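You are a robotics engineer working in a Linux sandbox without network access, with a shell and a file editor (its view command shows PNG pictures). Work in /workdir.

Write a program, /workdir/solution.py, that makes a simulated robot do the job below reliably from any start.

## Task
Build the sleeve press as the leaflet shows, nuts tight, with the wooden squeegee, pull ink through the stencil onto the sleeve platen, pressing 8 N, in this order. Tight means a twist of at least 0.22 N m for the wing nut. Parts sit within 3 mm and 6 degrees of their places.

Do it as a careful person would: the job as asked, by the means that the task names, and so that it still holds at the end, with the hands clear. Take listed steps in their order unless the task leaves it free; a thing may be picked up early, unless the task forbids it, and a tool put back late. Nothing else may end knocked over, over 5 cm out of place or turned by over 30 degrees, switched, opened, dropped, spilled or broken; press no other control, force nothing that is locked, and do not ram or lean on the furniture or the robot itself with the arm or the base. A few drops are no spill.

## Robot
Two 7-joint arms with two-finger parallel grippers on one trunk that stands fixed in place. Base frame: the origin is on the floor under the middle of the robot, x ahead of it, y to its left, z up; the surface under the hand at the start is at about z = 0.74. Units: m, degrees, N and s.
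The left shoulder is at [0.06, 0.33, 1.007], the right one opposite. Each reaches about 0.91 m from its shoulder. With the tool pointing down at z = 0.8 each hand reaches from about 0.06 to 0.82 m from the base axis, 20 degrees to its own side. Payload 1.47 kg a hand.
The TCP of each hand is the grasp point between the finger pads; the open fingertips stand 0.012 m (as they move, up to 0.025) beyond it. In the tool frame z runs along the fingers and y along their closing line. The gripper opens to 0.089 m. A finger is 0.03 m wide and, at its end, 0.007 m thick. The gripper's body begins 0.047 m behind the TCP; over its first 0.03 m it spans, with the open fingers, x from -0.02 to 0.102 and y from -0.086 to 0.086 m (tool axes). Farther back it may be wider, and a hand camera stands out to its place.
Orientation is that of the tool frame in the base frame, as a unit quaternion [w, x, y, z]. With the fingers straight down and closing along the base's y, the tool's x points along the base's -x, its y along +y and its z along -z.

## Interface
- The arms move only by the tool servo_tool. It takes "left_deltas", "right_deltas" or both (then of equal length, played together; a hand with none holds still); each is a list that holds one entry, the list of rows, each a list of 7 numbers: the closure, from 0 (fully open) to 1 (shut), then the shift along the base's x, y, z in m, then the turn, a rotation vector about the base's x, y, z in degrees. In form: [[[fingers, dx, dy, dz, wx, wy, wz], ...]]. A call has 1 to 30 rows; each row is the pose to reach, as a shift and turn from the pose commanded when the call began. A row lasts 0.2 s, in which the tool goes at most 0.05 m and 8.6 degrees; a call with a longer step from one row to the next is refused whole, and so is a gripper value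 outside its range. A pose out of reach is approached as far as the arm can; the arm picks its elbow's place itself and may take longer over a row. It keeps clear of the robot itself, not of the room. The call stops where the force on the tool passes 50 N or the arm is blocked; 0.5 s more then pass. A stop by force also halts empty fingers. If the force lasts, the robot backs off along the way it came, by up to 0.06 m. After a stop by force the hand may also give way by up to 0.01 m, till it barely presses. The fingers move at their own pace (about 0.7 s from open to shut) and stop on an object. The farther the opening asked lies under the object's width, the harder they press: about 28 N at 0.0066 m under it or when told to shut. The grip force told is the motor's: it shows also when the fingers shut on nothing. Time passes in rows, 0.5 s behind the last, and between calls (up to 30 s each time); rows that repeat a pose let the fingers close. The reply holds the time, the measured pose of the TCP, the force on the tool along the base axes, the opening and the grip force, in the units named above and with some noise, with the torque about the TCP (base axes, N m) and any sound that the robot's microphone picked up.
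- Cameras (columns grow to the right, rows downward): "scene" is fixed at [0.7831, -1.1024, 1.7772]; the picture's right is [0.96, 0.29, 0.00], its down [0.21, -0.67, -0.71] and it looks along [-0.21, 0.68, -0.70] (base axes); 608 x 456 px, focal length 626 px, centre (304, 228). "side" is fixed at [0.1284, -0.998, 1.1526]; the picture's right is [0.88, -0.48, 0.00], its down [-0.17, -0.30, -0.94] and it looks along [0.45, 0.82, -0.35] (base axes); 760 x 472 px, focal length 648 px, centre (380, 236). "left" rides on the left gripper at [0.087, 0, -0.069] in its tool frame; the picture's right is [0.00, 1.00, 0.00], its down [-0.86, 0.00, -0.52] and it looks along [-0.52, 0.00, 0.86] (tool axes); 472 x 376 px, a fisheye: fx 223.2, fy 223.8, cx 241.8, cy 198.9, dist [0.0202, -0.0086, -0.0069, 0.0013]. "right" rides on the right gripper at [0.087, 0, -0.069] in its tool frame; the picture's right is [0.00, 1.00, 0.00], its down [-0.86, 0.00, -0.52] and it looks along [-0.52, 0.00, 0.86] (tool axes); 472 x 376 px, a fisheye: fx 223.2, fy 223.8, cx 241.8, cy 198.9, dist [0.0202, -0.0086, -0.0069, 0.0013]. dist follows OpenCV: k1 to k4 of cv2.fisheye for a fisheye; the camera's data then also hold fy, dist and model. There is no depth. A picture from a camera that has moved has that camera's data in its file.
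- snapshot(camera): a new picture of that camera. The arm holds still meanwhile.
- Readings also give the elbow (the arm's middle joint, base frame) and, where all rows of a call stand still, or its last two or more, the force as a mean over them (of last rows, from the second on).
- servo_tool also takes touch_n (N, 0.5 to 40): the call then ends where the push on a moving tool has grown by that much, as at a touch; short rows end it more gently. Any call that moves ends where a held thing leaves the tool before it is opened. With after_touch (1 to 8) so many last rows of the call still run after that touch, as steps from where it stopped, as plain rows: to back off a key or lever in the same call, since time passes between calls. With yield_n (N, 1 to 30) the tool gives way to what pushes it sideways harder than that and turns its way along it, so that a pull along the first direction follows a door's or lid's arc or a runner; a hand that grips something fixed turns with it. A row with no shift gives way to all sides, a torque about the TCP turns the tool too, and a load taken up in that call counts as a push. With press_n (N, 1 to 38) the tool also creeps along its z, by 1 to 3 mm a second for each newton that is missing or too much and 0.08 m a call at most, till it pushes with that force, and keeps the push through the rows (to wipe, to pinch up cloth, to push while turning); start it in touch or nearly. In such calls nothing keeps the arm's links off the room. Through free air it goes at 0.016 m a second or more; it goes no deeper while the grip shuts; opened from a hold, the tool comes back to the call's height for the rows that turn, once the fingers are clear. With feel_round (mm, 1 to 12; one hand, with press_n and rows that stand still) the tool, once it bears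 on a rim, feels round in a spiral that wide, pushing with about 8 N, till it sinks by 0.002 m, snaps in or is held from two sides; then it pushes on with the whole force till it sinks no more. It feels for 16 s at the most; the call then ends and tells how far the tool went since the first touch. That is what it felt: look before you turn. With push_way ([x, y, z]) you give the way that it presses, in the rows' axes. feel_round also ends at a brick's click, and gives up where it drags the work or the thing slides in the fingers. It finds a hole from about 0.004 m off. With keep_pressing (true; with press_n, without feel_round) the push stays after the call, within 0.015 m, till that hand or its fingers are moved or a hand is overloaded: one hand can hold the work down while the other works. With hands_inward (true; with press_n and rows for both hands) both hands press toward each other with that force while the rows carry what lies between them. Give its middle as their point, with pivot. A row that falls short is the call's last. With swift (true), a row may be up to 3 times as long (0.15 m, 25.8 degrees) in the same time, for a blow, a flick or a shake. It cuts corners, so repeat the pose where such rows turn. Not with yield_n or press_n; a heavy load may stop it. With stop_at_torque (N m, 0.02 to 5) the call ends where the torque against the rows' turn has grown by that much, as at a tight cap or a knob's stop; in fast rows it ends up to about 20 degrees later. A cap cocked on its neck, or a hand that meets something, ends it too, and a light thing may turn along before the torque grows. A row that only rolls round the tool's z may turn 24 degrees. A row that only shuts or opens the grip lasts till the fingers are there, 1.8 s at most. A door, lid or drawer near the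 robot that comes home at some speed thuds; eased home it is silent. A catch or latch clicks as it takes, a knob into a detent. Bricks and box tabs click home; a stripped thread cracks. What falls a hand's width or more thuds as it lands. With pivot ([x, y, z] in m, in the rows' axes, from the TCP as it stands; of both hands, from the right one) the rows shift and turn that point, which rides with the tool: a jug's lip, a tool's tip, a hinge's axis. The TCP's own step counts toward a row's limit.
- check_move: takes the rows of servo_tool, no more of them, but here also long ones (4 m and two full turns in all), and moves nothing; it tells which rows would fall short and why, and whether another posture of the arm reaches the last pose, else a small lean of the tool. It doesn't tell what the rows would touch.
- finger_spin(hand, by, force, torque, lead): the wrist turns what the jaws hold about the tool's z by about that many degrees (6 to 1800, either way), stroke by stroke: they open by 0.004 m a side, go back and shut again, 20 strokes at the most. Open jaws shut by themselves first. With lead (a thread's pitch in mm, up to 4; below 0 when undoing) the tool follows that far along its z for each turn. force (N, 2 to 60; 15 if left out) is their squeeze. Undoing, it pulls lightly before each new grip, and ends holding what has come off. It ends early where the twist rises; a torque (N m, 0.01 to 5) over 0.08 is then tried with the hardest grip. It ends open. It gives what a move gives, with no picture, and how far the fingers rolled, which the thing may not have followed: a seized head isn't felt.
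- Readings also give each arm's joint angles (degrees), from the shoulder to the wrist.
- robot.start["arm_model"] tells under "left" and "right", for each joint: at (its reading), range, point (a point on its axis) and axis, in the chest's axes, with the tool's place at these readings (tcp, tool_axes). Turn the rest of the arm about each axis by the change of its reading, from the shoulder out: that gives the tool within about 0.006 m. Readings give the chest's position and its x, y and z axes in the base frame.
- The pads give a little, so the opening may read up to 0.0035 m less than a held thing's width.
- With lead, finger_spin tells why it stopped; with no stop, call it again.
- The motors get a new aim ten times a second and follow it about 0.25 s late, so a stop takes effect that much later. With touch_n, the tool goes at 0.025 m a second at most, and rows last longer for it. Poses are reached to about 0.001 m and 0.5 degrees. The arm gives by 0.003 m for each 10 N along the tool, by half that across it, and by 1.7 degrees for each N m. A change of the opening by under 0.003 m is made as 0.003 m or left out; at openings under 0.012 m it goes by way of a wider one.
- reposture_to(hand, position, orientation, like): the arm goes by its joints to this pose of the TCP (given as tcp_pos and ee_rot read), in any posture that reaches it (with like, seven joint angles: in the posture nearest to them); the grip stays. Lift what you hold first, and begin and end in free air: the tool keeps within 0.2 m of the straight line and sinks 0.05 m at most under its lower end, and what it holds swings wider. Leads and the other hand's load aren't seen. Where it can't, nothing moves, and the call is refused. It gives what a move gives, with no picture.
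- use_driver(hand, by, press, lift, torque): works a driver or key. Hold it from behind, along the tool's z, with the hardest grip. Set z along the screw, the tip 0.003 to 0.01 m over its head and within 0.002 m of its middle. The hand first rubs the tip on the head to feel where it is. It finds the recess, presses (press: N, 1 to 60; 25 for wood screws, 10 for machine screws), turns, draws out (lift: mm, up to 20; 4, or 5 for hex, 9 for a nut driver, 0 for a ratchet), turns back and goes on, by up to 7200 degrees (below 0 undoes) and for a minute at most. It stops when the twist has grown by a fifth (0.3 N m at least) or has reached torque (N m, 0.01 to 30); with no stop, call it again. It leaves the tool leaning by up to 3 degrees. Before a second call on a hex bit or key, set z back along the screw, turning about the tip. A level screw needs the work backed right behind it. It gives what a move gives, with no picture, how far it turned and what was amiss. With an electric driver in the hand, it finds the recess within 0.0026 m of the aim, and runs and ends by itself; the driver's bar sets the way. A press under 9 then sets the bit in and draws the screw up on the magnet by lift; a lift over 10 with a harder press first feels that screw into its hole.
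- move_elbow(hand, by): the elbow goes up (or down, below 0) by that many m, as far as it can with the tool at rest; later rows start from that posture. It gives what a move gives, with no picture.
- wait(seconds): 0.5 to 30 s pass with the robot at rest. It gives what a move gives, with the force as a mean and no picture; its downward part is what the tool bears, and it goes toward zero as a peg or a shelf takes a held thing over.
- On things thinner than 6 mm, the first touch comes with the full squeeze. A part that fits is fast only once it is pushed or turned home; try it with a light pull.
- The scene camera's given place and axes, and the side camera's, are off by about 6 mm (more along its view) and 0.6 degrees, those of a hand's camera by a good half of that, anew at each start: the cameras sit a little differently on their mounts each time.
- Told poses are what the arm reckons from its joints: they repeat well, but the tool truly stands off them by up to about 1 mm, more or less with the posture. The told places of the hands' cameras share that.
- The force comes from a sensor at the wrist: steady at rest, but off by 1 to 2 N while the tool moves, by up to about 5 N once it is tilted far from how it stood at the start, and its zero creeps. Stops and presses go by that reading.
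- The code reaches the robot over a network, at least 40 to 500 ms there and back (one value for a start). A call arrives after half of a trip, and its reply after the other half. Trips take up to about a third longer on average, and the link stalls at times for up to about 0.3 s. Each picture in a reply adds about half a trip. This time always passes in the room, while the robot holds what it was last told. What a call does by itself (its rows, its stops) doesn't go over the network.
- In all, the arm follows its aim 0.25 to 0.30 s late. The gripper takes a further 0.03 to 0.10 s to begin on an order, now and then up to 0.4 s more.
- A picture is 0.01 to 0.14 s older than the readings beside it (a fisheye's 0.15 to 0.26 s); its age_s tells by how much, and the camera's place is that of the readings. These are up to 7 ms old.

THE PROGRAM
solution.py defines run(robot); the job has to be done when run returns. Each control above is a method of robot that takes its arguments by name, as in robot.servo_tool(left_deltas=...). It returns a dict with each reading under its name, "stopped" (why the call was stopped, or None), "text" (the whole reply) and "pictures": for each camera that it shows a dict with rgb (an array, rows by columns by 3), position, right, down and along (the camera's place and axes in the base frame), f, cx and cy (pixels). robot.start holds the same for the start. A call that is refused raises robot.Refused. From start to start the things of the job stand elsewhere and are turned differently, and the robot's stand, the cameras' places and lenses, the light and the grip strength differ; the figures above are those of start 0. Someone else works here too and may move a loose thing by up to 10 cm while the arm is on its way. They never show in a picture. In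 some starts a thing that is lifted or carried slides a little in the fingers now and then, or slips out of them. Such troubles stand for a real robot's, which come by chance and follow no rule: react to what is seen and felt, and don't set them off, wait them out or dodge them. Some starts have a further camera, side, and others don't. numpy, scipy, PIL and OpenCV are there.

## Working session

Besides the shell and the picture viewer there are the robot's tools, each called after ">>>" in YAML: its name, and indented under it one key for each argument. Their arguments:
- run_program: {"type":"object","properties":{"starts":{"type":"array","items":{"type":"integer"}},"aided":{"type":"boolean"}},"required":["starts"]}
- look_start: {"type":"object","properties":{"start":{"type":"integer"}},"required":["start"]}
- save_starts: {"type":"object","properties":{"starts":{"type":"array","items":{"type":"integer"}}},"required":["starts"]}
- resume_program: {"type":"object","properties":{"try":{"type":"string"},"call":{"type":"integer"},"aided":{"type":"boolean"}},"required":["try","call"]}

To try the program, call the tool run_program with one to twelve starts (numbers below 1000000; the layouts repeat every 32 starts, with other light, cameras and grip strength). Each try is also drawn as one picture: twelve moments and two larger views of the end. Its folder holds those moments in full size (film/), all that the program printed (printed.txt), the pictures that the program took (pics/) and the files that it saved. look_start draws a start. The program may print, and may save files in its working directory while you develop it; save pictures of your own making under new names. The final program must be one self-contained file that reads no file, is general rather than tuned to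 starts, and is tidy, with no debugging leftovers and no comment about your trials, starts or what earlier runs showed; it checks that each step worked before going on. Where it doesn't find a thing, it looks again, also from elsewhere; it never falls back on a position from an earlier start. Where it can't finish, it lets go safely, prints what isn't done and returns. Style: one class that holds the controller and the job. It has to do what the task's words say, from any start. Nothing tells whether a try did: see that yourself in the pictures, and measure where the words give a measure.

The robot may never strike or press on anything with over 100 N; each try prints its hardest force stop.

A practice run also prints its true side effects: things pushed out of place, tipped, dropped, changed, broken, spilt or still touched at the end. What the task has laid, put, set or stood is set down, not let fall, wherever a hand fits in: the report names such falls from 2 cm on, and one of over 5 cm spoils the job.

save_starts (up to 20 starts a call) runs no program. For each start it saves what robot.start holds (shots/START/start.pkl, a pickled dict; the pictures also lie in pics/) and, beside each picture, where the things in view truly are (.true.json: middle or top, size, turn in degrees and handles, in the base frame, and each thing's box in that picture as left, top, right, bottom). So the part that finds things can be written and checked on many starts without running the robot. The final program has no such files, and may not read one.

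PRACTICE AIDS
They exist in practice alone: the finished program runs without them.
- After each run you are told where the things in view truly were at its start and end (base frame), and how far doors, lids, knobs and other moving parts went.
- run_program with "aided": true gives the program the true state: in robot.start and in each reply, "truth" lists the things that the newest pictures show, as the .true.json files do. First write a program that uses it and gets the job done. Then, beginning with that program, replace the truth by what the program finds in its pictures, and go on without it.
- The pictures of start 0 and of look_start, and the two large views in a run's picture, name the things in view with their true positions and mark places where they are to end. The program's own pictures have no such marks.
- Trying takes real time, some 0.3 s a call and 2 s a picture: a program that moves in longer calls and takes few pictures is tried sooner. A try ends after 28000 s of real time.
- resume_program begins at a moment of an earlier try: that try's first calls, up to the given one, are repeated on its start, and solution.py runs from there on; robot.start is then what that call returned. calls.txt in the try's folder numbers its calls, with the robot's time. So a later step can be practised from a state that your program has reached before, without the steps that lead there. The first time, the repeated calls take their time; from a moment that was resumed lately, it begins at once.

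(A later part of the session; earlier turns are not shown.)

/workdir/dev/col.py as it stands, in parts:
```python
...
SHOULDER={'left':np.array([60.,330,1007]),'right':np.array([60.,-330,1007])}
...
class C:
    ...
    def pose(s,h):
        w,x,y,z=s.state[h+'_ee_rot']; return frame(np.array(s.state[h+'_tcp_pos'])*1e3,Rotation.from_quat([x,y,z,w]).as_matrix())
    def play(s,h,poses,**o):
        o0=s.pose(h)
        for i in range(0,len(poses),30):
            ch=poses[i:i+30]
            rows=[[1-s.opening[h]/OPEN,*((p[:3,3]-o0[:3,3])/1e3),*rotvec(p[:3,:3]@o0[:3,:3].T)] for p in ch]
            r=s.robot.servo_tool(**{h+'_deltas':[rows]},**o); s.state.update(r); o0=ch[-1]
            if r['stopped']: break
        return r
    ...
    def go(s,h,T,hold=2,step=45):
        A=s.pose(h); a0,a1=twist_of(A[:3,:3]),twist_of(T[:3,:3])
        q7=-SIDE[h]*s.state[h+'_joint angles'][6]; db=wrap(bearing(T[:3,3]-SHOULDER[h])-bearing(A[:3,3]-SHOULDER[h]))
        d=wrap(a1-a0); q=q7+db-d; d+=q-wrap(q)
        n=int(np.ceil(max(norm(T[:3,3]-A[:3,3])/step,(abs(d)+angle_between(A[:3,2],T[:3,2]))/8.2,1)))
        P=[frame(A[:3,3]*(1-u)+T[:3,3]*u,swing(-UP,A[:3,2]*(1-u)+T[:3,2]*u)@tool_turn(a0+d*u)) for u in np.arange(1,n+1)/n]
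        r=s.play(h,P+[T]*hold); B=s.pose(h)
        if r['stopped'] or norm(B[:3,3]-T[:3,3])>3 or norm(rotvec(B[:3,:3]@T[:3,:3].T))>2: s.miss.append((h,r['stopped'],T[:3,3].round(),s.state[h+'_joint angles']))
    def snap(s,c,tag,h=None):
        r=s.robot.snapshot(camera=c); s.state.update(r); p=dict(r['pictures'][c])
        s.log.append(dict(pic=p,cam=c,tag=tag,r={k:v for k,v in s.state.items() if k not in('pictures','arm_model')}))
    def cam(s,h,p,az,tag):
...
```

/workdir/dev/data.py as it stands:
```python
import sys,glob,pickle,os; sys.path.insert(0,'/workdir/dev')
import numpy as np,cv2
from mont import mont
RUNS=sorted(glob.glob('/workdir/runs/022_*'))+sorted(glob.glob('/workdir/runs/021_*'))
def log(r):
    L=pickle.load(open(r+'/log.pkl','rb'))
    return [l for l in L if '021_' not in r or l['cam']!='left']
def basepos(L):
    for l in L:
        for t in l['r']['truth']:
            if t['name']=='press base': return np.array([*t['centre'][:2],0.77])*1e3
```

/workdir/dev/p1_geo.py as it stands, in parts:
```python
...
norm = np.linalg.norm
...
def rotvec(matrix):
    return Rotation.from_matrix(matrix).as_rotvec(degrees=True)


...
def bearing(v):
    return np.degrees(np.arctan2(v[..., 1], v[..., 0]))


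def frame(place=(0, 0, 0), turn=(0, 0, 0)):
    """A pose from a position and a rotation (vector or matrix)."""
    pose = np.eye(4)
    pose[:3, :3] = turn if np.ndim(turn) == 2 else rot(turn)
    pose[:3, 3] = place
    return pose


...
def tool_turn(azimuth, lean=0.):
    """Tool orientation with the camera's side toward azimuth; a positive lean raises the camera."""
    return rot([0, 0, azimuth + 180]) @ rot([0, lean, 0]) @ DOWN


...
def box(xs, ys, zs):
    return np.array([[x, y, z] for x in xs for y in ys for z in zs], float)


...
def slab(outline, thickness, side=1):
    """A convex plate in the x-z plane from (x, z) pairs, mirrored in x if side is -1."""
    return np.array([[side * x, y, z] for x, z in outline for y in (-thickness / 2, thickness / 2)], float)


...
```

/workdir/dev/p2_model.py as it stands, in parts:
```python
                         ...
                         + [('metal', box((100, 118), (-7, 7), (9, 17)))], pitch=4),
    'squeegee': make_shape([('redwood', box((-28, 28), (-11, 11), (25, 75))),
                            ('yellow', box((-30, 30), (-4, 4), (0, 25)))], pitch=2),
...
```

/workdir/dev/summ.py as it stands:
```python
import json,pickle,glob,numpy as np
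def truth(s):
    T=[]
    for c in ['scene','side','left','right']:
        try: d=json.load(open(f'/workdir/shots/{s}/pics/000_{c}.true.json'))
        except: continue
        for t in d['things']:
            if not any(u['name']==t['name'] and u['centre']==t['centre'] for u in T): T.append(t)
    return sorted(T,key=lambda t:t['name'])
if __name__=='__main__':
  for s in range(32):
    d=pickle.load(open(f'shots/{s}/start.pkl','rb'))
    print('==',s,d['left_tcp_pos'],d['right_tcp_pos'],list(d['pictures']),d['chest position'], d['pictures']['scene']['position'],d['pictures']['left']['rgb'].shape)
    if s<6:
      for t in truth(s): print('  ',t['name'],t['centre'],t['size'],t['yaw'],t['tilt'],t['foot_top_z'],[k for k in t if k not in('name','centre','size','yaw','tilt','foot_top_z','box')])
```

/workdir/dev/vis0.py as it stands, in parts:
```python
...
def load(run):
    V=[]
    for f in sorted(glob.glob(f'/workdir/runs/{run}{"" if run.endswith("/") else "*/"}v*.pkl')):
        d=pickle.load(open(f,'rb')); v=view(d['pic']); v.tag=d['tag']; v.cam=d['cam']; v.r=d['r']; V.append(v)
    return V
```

View /workdir/view/a.png

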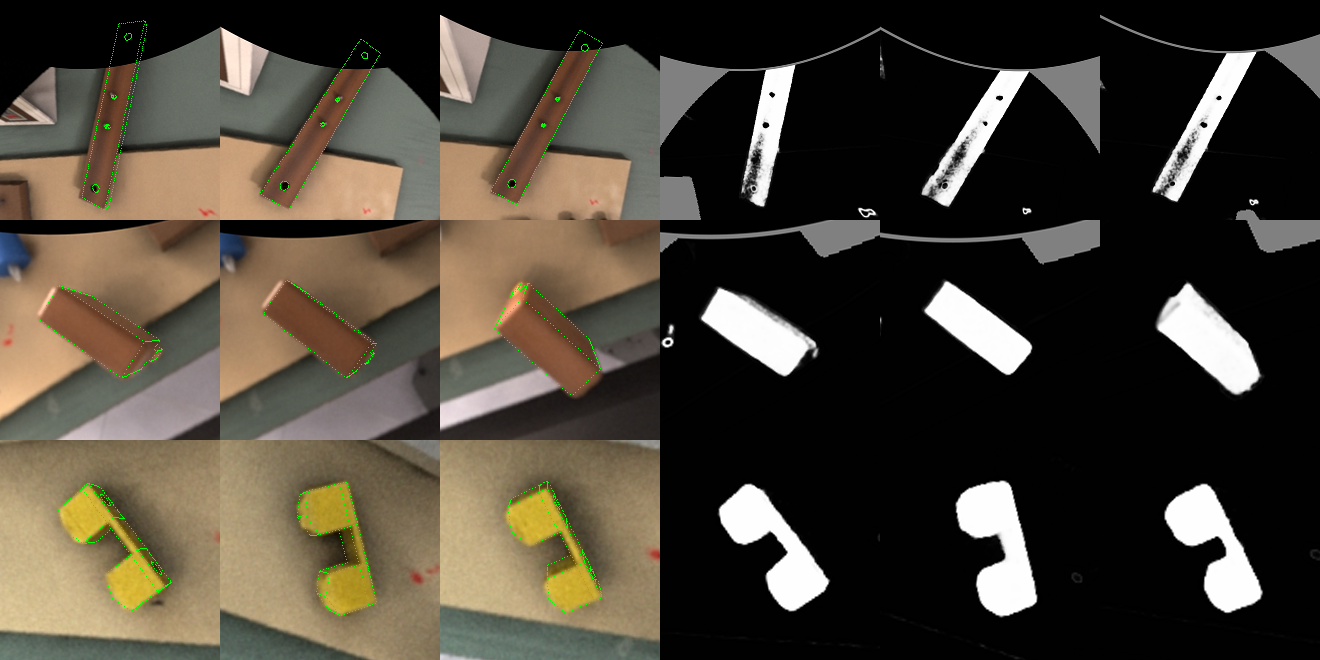

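```bash
cd /workdir/dev; python - <<'E'
s=open('p2_model.py').read()
s=s.replace("('redwood', box((-28, 28), (-11, 11), (25, 75)))","('redwood', slab(HANDLE, 22))").replace("CHEEK = ","HANDLE = [(-28, 25), (28, 25), (28, 71), (24, 75), (-24, 75), (-28, 71)]\nCHEEK = ")
open('p2_model.py','w').write(s)
import pickle,numpy as np
st=pickle.load(open('../shots/0/start.pkl','rb')); print(list(st))
for h in('left','right'):
    m=st['arm_model'][h]
    for k,v in m.items():
        if k=='joints':
            for j in v: print(j)
        else: print(k,v)
E
cat lib2.py | head -80; ls ../runs | tail -50 | tr '\n' ' '
```

```text
['stopped', 'text', 'time', 'left_tcp_pos', 'left_ee_rot', 'left_contact_force', 'left_moment', 'left_width', 'left_grip_force', 'left_joint angles', 'left_elbow', 'right_tcp_pos', 'right_ee_rot', 'right_contact_force', 'right_moment', 'right_width', 'right_grip_force', 'right_joint angles', 'right_elbow', 'chest position', 'chest axes', 'pictures', 'arm_model']
at [27.86, -3.06, 3.45, 112.45, 0.23, 70.61, -148.76]
range [[-175.0, 175.0], [-116.0, 118.0], [-175.0, 175.0], [-3.0, 181.0], [-175.0, 175.0], [-95.0, 178.0], [-175.0, 175.0]]
point [[0.06, 0.33, 0.0], [0.06, 0.33, 0.0], [0.0462, 0.3373, 0.2926], [0.091, 0.3101, 0.2954], [0.389, 0.1289, 0.2547], [0.389, 0.1289, 0.2547], [0.454, 0.0895, 0.1577]]
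axis [[0.0, 0.0, -1.0], [0.4674, 0.8841, 0.0], [0.0472, -0.0249, -0.9986], [0.5196, 0.8544, 0.0032], [-0.8064, 0.4892, 0.3321], [0.5185, 0.8551, -0.0006], [0.0004, 0.0004, 1.0]]
slides [False, False, False, False, False, False, False]
tcp [0.4539, 0.0894, 0.0079]
tool_axes [[-1.0, -0.0001, 0.0004], [-0.0001, 1.0, -0.0004], [-0.0004, -0.0004, -1.0]]
at [-64.01, -37.63, 47.96, 121.16, 27.0, 86.56, 155.53]
range [[-175.0, 175.0], [-116.0, 118.0], [-175.0, 175.0], [-3.0, 181.0], [-175.0, 175.0], [-95.0, 178.0], [-175.0, 175.0]]
point [[0.06, -0.33, 0.0], [0.06, -0.33, 0.0], [-0.0184, -0.1692, 0.2321], [0.0289, -0.1772, 0.2535], [0.3584, -0.2884, 0.3019], [0.3584, -0.2884, 0.3019], [0.4276, -0.3199, 0.2049]]
axis [[0.0, 0.0, 1.0], [0.8989, 0.4382, 0.0], [-0.2675, 0.5488, 0.792], [0.3442, 0.8222, -0.4534], [0.9086, -0.4134, -0.06], [0.4141, 0.9102, -0.0003], [-0.0002, -0.0002, -1.0]]
slides [False, False, False, False, False, False, False]
tcp [0.4275, -0.32, 0.0551]
tool_axes [[-1.0, -0.0001, 0.0002], [-0.0001, 1.0, -0.0002], [-0.0002, -0.0002, -1.0]]
def tip(w): return (25.5-51.1+np.sqrt(51.1**2-(w*500-10)**2))/1e3
def up(s,h,z=0.90):
    p,_=s.pose(h); s.go(h,[p[0],p[1],max(z,p[2])])
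def short(r): return r['stopped'],[l for l in r['text'].split('\n') if not l.startswith(('left_','right_','chest','time','left j','right j'))]
def st(s,h,name,tag=''):
    print(tag,'t',s.r['time'],'tcp',np.round(s.pose(h)[0]*1e3,1),'F',s.F(h),'M',s.r[h+'_moment'],'w',s.r[h+'_width'],[(t['centre'],t['yaw'],t['tilt']) for t in sorted(s.things(name),key=lambda t:np.linalg.norm(t['centre']-s.pose(h)[0]))[:1]])
def pick(s,h,p,Rm,w,z=0.88):
    p=np.array(p); up(s,h,z); s.go(h,[p[0],p[1],z],Rm,g=1-min(0.0888,w+0.016)/0.0888); s.go(h,p+[0,0,0.03]); s.go(h,p,step=0.01,hold=1); s.go(h,p); s.grip(h,0); s.rel(h,[0,0,0.02],n=4); up(s,h,z)
def down(s,h,p,Rm,name,over=0.002,start=0.035,z=0.89,f=5):
    p=np.array(p); s.go(h,[p[0],p[1],z],Rm); s.go(h,p+[0,0,start],hold=1); s.go(h,p+[0,0,start],hold=1); s.snap(h,'pre_'+name)
    r=s.rel(h,[0,0,-start-over],n=int(start/0.003),touch_n=f); print(name,r['stopped'] and 'touch','left',np.round((s.pose(h)[0]-p)*1e3,1),s.F(h))
    if s.pose(h)[0][2]-p[2]>0.002:
        r=s.rel(h,[0,0,0],n=5,press_n=10,feel_round=3,push_way=[0,0,-1]); print('feel',short(r),np.round((s.pose(h)[0]-p)*1e3,1))
        if s.pose(h)[0][2]-p[2]>0.002:
            r=s.rel(h,[0,0,p[2]-s.pose(h)[0][2]-over],n=10,touch_n=f); print(name,r['stopped'] and 'touch','left',np.round((s.pose(h)[0]-p)*1e3,1),s.F(h))
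def release(s,h,name):
    s.grip(h,min(0.0888,s.r[h+'_width']+0.014)); s.rel(h,[0,0,0.04],n=4); s.snap(h,'post_'+name); st(s,h,name,'released')
003_start27 004_start27 005_start3 006_start0 007_start2 007_start20 007_start3 008_start20 009_start11 009_start12 009_start20 009_start9 010_start20 011_start20 012_start20 013_start0 014_start20 015_start20 016_start20 017_start20 018_start20 019_start20 020_start20 021_start100 021_start113 021_start124 021_start130 022_start201 022_start208 022_start218 022_start223 022_start229 022_start235 022_start238 022_start243 022_start247 022_start251 022_start280 022_start285 
```

```bash
cd /workdir/dev; python summ.py 2>/dev/null | head -3 | cut -c1-200; python - <<'E'
import json,glob,numpy as np
o=[]
for s in range(32):
    t=json.load(open(glob.glob(f'/workdir/shots/{s}/pics/*scene*.true.json')[0])); t=t if isinstance(t,list) else t.get('things',t)
    b=[x for x in t if x['name']=='press base'][0]; o.append((s,round(b['centre'][0]*1e3),round(b['centre'][1]*1e3)))
print(o)
E
cat > kin.py <<'E'
def run(robot):
    s=C(robot); import os
    k=int(os.getcwd().split('start')[-1])//32%3
    s.go('left',frame([330,470,1080],tool_turn(45)),hold=0); h='right'; out=[]
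    home=None
    for y in(-430,-230,-30):
        p=np.array([[330,470,600][k],y,900.]); b=bearing(p-SHOULDER[h])
        for a in(0,30,60,90,120,-30,-60,-90,-120):
            s.go(h,frame(p,tool_turn(b+a))); q0=s.state[h+'_joint angles']
            for leans in((0,-26),(-26,35),(35,68),(68,0)):
                A=s.pose(h); n=int(abs(leans[1]-leans[0])/8)+1
                P=[frame(p,tool_turn(b+a,l)) for l in np.linspace(*leans,n+1)[1:]]
                rows=[[0,*((q[:3,3]-A[:3,3])/1e3),*rotvec(q[:3,:3]@A[:3,:3].T)] for q in P]
                c=robot.check_move(right_deltas=[rows])['text']; t0=s.state['time']
                try: r=s.play(h,P+P[-1:])
                except robot.Refused as e: break
                e=s.pose(h); out.append(dict(p=p,a=a,lean=leans[1],q0=q0,q=s.state[h+'_joint angles'],elbow=s.state[h+'_elbow'],chk=c,err=(norm(e[:3,3]-p),norm(rotvec(e[:3,:3]@P[-1][:3,:3].T))),dt=s.state['time']-t0,stop=r['stopped'],T=e))
                if out[-1]['err'][1]>4: s.go(h,frame(p,tool_turn(b+a))); break
    pickle.dump(out,open('kin.pkl','wb')); print(len(s.miss))
E
(cat p1_geo.py; sed '/^def run/,$d' col.py; cat kin.py) > ../solution.py
```

```text
[(0, 521, -90), (1, 571, 10), (2, 421, 60), (3, 471, 60), (4, 521, 60), (5, 571, -40), (6, 521, 60), (7, 571, 60), (8, 571, 10), (9, 521, 60), (10, 621, -40), (11, 471, 60), (12, 521, -40), (13, 571, 110), (14, 571, 110), (15, 521, 60), (16, 521, 110), (17, 621, -90), (18, 421, 60), (19, 621, 10), (20, 471, -90), (21, 571, 60), (22, 571, 10), (23, 571, 60), (24, 571, 10), (25, 571, 60), (26, 571, 10), (27, 421, -90), (28, 621, 10), (29, 421, 60), (30, 521, 10), (31, 471, 60)]
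```

>>> run_program:
  starts: [10,42,74]
  aided: true

```text
start 10: the program ran to its end; ended at 361 s after 238 calls; force stops 0; side effects: none; picture: runs/023_start10/film.png
truly, at the start (base frame, m): rail spacer middle [0.481, -0.234, 0.761], turned 65.0 degrees; rail washer middle [0.681, -0.405, 0.762], turned -90.0 degrees; rail spacer middle [0.436, -0.033, 0.749], turned 86.0 degrees; rail washer middle [0.681, -0.461, 0.762], turned -90.0 degrees; register rail middle [0.746, -0.345, 0.762], turned -90.0 degrees; platen riser middle [0.468, -0.343, 0.761], turned -26.0 degrees; sleeve platen middle [0.621, -0.248, 0.758], turned -90.0 degrees; sleeve screen middle [0.665, 0.315, 0.769], turned -90.0 degrees; wing nut middle [0.464, -0.443, 0.76], turned -35.0 degrees; screen pad middle [0.604, 0.142, 0.767], turned 0.0 degrees; wing nut middle [0.625, -0.359, 0.76], turned -72.0 degrees; screen pad middle [0.507, 0.201, 0.767], turned -89.0 degrees; register fork middle [0.457, 0.38, 0.758], turned 174.0 degrees; wooden squeegee middle [0.661, 0.17, 0.789], turned -90.0 degrees; press base middle [0.621, -0.04, 0.783], turned -90.0 degrees; press board middle [0.621, -0.04, 0.755], turned -90.0 degrees
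truly, at the end (base frame, m): rail spacer middle [0.481, -0.234, 0.761], turned 65.0 degrees; rail washer middle [0.681, -0.405, 0.762], turned -90.0 degrees; rail spacer middle [0.436, -0.033, 0.749], turned 86.0 degrees; rail washer middle [0.681, -0.461, 0.762], turned -90.0 degrees; register rail middle [0.746, -0.345, 0.762], turned -90.0 degrees; platen riser middle [0.468, -0.343, 0.761], turned -26.0 degrees; sleeve platen middle [0.621, -0.248, 0.758], turned -90.0 degrees; sleeve screen middle [0.665, 0.315, 0.769], turned -90.0 degrees; wing nut middle [0.464, -0.443, 0.76], turned -35.0 degrees; screen pad middle [0.604, 0.142, 0.767], turned 0.0 degrees; wing nut middle [0.625, -0.359, 0.76], turned -72.0 degrees; screen pad middle [0.507, 0.201, 0.767], turned -89.0 degrees; register fork middle [0.457, 0.38, 0.758], turned 174.0 degrees; wooden squeegee middle [0.661, 0.17, 0.789], turned -90.0 degrees; press base middle [0.621, -0.04, 0.783], turned -90.0 degrees; press board middle [0.621, -0.04, 0.755], turned -90.0 degrees
0

start 42: the program ran to its end; ended at 382 s after 244 calls; force stops 0; side effects: none; picture: runs/023_start42/film.png
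truly, at the start (base frame, m): rail spacer middle [0.481, -0.234, 0.761], turned 65.0 degrees; rail washer middle [0.681, -0.405, 0.762], turned -90.0 degrees; rail spacer middle [0.436, -0.033, 0.749], turned 86.0 degrees; rail washer middle [0.681, -0.461, 0.762], turned -90.0 degrees; register rail middle [0.746, -0.345, 0.762], turned -90.0 degrees; platen riser middle [0.468, -0.343, 0.761], turned -26.0 degrees; sleeve platen middle [0.621, -0.248, 0.758], turned -90.0 degrees; sleeve screen middle [0.665, 0.315, 0.769], turned -90.0 degrees; wing nut middle [0.464, -0.443, 0.76], turned -35.0 degrees; screen pad middle [0.604, 0.142, 0.767], turned 0.0 degrees; wing nut middle [0.625, -0.359, 0.76], turned -72.0 degrees; screen pad middle [0.507, 0.201, 0.767], turned -89.0 degrees; register fork middle [0.457, 0.38, 0.758], turned 174.0 degrees; wooden squeegee middle [0.661, 0.17, 0.789], turned -90.0 degrees; press base middle [0.621, -0.04, 0.783], turned -90.0 degrees; press board middle [0.621, -0.04, 0.755], turned -90.0 degrees
truly, at the end (base frame, m): rail spacer middle [0.481, -0.234, 0.761], turned 65.0 degrees; rail washer middle [0.681, -0.405, 0.762], turned -90.0 degrees; rail spacer middle [0.436, -0.033, 0.749], turned 86.0 degrees; rail washer middle [0.681, -0.461, 0.762], turned -90.0 degrees; register rail middle [0.746, -0.345, 0.762], turned -90.0 degrees; platen riser middle [0.468, -0.343, 0.761], turned -26.0 degrees; sleeve platen middle [0.621, -0.248, 0.758], turned -90.0 degrees; sleeve screen middle [0.665, 0.315, 0.769], turned -90.0 degrees; wing nut middle [0.464, -0.443, 0.76], turned -35.0 degrees; screen pad middle [0.604, 0.142, 0.767], turned 0.0 degrees; wing nut middle [0.625, -0.359, 0.76], turned -72.0 degrees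; screen pad middle [0.507, 0.201, 0.767], turned -89.0 degrees; register fork middle [0.457, 0.38, 0.758], turned 174.0 degrees; wooden squeegee middle [0.661, 0.17, 0.789], turned -90.0 degrees; press base middle [0.621, -0.04, 0.783], turned -90.0 degrees; press board middle [0.621, -0.04, 0.755], turned -90.0 degrees
0

start 74: the program ran to its end; ended at 396 s after 237 calls; force stops 0; side effects: none; picture: runs/023_start74/film.png
truly, at the start (base frame, m): rail spacer middle [0.481, -0.234, 0.761], turned 65.0 degrees; rail washer middle [0.681, -0.405, 0.762], turned -90.0 degrees; rail spacer middle [0.436, -0.033, 0.749], turned 86.0 degrees; rail washer middle [0.681, -0.461, 0.762], turned -90.0 degrees; register rail middle [0.746, -0.345, 0.762], turned -90.0 degrees; platen riser middle [0.468, -0.343, 0.761], turned -26.0 degrees; sleeve platen middle [0.621, -0.248, 0.758], turned -90.0 degrees; sleeve screen middle [0.665, 0.315, 0.769], turned -90.0 degrees; wing nut middle [0.464, -0.443, 0.76], turned -35.0 degrees; screen pad middle [0.604, 0.142, 0.767], turned 0.0 degrees; wing nut middle [0.625, -0.359, 0.76], turned -72.0 degrees; screen pad middle [0.507, 0.201, 0.767], turned -89.0 degrees; register fork middle [0.457, 0.38, 0.758], turned 174.0 degrees; wooden squeegee middle [0.661, 0.17, 0.789], turned -90.0 degrees; press base middle [0.621, -0.04, 0.783], turned -90.0 degrees; press board middle [0.621, -0.04, 0.755], turned -90.0 degrees
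truly, at the end (base frame, m): rail spacer middle [0.481, -0.234, 0.761], turned 65.0 degrees; rail washer middle [0.681, -0.405, 0.762], turned -90.0 degrees; rail spacer middle [0.436, -0.033, 0.749], turned 86.0 degrees; rail washer middle [0.681, -0.461, 0.762], turned -90.0 degrees; register rail middle [0.746, -0.345, 0.762], turned -90.0 degrees; platen riser middle [0.468, -0.343, 0.761], turned -26.0 degrees; sleeve platen middle [0.621, -0.248, 0.758], turned -90.0 degrees; sleeve screen middle [0.665, 0.315, 0.769], turned -90.0 degrees; wing nut middle [0.464, -0.443, 0.76], turned -35.0 degrees; screen pad middle [0.604, 0.142, 0.767], turned 0.0 degrees; wing nut middle [0.625, -0.359, 0.76], turned -72.0 degrees; screen pad middle [0.507, 0.201, 0.767], turned -89.0 degrees; register fork middle [0.457, 0.38, 0.758], turned 174.0 degrees; wooden squeegee middle [0.661, 0.17, 0.789], turned -90.0 degrees; press base middle [0.621, -0.04, 0.783], turned -90.0 degrees; press board middle [0.621, -0.04, 0.755], turned -90.0 degrees
0
```

```bash
cd /workdir/dev; cat > t24.py <<'E'
from mk import *
for s in(10,42,74):
    O=pickle.load(open(f'../runs/023_start{s}/kin.pkl','rb'))
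    for i,o in enumerate(O):
        if o['lean']==68:
            lo=O[i-2]; back=O[i+1] if i+1<len(O) and O[i+1]['lean']==0 else None
            q=np.round(o['q']).astype(int)
            if o['p'][1]!=-230: 
                if o['err'][1]>2 or 'every' not in o['chk']: print('  other',o['p'][:2],o['a'],q,np.round(o['err']),o['chk'][:60])
                continue
            print(o['p'][:2].astype(int),'a%4d'%o['a'],'q7 v%5.0f low%5.0f'%(o['q0'][6],lo['q'][6]),q,np.round(o['err']).astype(int),'' if 'every' in o['chk'] else o['chk'][:70],'dt %.1f'%o['dt'],'back',back and np.round(back['q'])[[2,4,5,6]].astype(int))
    print([ (o['p'][:2].tolist(),o['a'],o['lean'],round(o['err'][1]),'every' in o['chk']) for o in O if o['lean']!=68 and (o['err'][1]>2 or 'every' not in o['chk'])])
E
python t24.py
```

```text
  other [ 330. -430.] 0 [  26 -108  -65  181  -90   83   45] [ 1. 33.] right hand would fall short: row 1, 2, 3, 4, 5 (row 1: joint
  other [ 330. -430.] 30 [  -1 -108  -90  181  -81   64  -11] [ 1. 24.] right hand would fall short: row 2, 3, 4, 5 (row 2: the arm 
  other [ 330. -430.] -30 [ 22 -66 -30 181 -79  61  96] [ 1. 24.] right hand would fall short: row 2, 3, 4, 5 (row 2: joint 4 
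[ 330 -230] a   0 q7 v   32 low   19 [  66 -108  -66  181  -90   83   45] [ 1 33] right hand would fall short: row 1, 2, 3, 4, 5 (row 1: joint 4 at its  dt 1.3 back None
[ 330 -230] a  30 q7 v   25 low   28 [  40 -108  -88  181  -81   64  -10] [ 1 24] right hand would fall short: row 2, 3, 4, 5 (row 2: the arm would meet dt 1.7 back None
[ 330 -230] a  60 q7 v  -10 low   -4 [  44  -99 -103  167  -47   56  -65] [0 0]  dt 2.3 back [-55 -45  73 -22]
[ 330 -230] a  90 q7 v  -48 low  -35 [ 72 -98 -94 145 -31  76 -80] [1 0]  dt 2.4 back [-58 -49  78 -47]
[ 330 -230] a 120 q7 v  -74 low  -59 [ 98 -88 -92 125 -22  95 -95] [1 0]  dt 2.3 back [-59 -52  82 -75]
[ 330 -230] a -30 q7 v   55 low   36 [ 81 -77 -43 181 -90  82 102] [ 3 22] right hand would fall short: row 3, 4, 5 (row 3: joint 4 at its end (1 dt 1.9 back None
[ 330 -230] a -60 q7 v  106 low   95 [103 -18 -37 163 -69  89 153] [1 0]  dt 2.4 back [-59 -54  83 106]
[ 330 -230] a -90 q7 v  133 low  119 [106   5 -48 143 -44  88 152] [1 0]  dt 2.3 back [-58 -51  79 133]
[ 330 -230] a-120 q7 v  160 low  147 [104  30 -60 126 -17  92 141] [0 0]  dt 2.3 back [-57 -49  77 162]
[]
[ 470 -230] a   0 q7 v    3 low   -8 [-18  20  33 171   4 -76 -11] [1 0]  dt 2.9 back [-42  -5  51   4]
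[ 470 -230] a  30 q7 v  -26 low  -30 [  82  -62 -100  170  -16  -25  -66] [1 0]  dt 2.5 back [-44  -5  51 -26]
[ 470 -230] a  60 q7 v  -56 low  -46 [  80  -55  -92  149   28   28 -113] [1 0]  dt 2.5 back [-44  -6  51 -55]
[ 470 -230] a  90 q7 v  -86 low  -60 [  28   30  -48  118   67  106 -153] [1 0]  dt 2.5 back [-48  -6  51 -85]
[ 470 -230] a 120 q7 v -115 low  -80 [  22   44  -40   91   52  122 -162] [0 0]  dt 2.5 back [ -59   -9   51 -113]
[ 470 -230] a -30 q7 v   34 low   10 [  44  -12  -13  161 -117   52  148] [0 0]  dt 2.5 back [-42  -5  51  34]
[ 470 -230] a -60 q7 v   64 low   33 [ 59   4 -16 144 -78  70 146] [1 0]  dt 2.5 back [-40  -4  52  63]
[ 470 -230] a -90 q7 v   94 low   60 [ 64  22 -24 120 -49  84 142] [1 0]  dt 2.4 back [-33  -3  52  92]
[ 470 -230] a-120 q7 v  122 low   94 [ 57  39 -27  95 -27 102 141] [1 0]  dt 2.5 back [-31  -3  51 122]
[]
[ 600 -230] a   0 q7 v  -23 low  -18 [  89   27  -77  138  168   34 -144] [1 0]  dt 3.0 back [-72  43  69 -28]
[ 600 -230] a  30 q7 v  -55 low  -46 [  53   15  -55  137  123   55 -142] [0 0]  dt 2.7 back [-65  36  65 -54]
[ 600 -230] a  60 q7 v  -80 low  -69 [  26   27  -41  120   92   82 -138] [1 0]  dt 2.6 back [-57  29  62 -79]
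[ 600 -230] a  90 q7 v -107 low  -90 [   8   43  -28   90   72  104 -139] [1 0]  dt 2.6 back [ -52   25   61 -106]
[ 600 -230] a 120 q7 v -134 low -111 [  -3   68  -15   41   58  127 -135] [0 0]  dt 2.7 back [ -47   21   60 -134]
[ 600 -230] a -30 q7 v    2 low    5 [ 75  40 -45 137  57 -39   6] [1 0]  dt 2.7 back [-74  45  71   1]
[ 600 -230] a -60 q7 v   28 low   27 [103  94 -84 124  45  34  58] [0 0]  dt 2.6 back [-78  49  74  29]
[ 600 -230] a -90 q7 v   57 low   48 [ 86  92 -89  94  25  72  84] [1 0]  dt 2.7 back [-80  52  76  57]
[ 600 -230] a-120 q7 v   85 low   69 [ 53  86 -81  45  17 115 105] [1 0]  dt 2.7 back [-83  55  78  86]
  other [600. -30.] 120 [  18   71   -7   21   37  114 -127] [ 1. 29.] right hand would fall short: row 2, 3, 4, 5 (row 2: the arm 
  other [600. -30.] -120 [ 51  75 -58  22  21 112 115] [ 0. 29.] right hand would fall short: row 1, 2, 3, 4, 5 (row 1: the a
[([600.0, -30.0], 0, -26, 6, False), ([600.0, -30.0], 30, -26, 3, True), ([600.0, -30.0], -30, -26, 3, False)]
```

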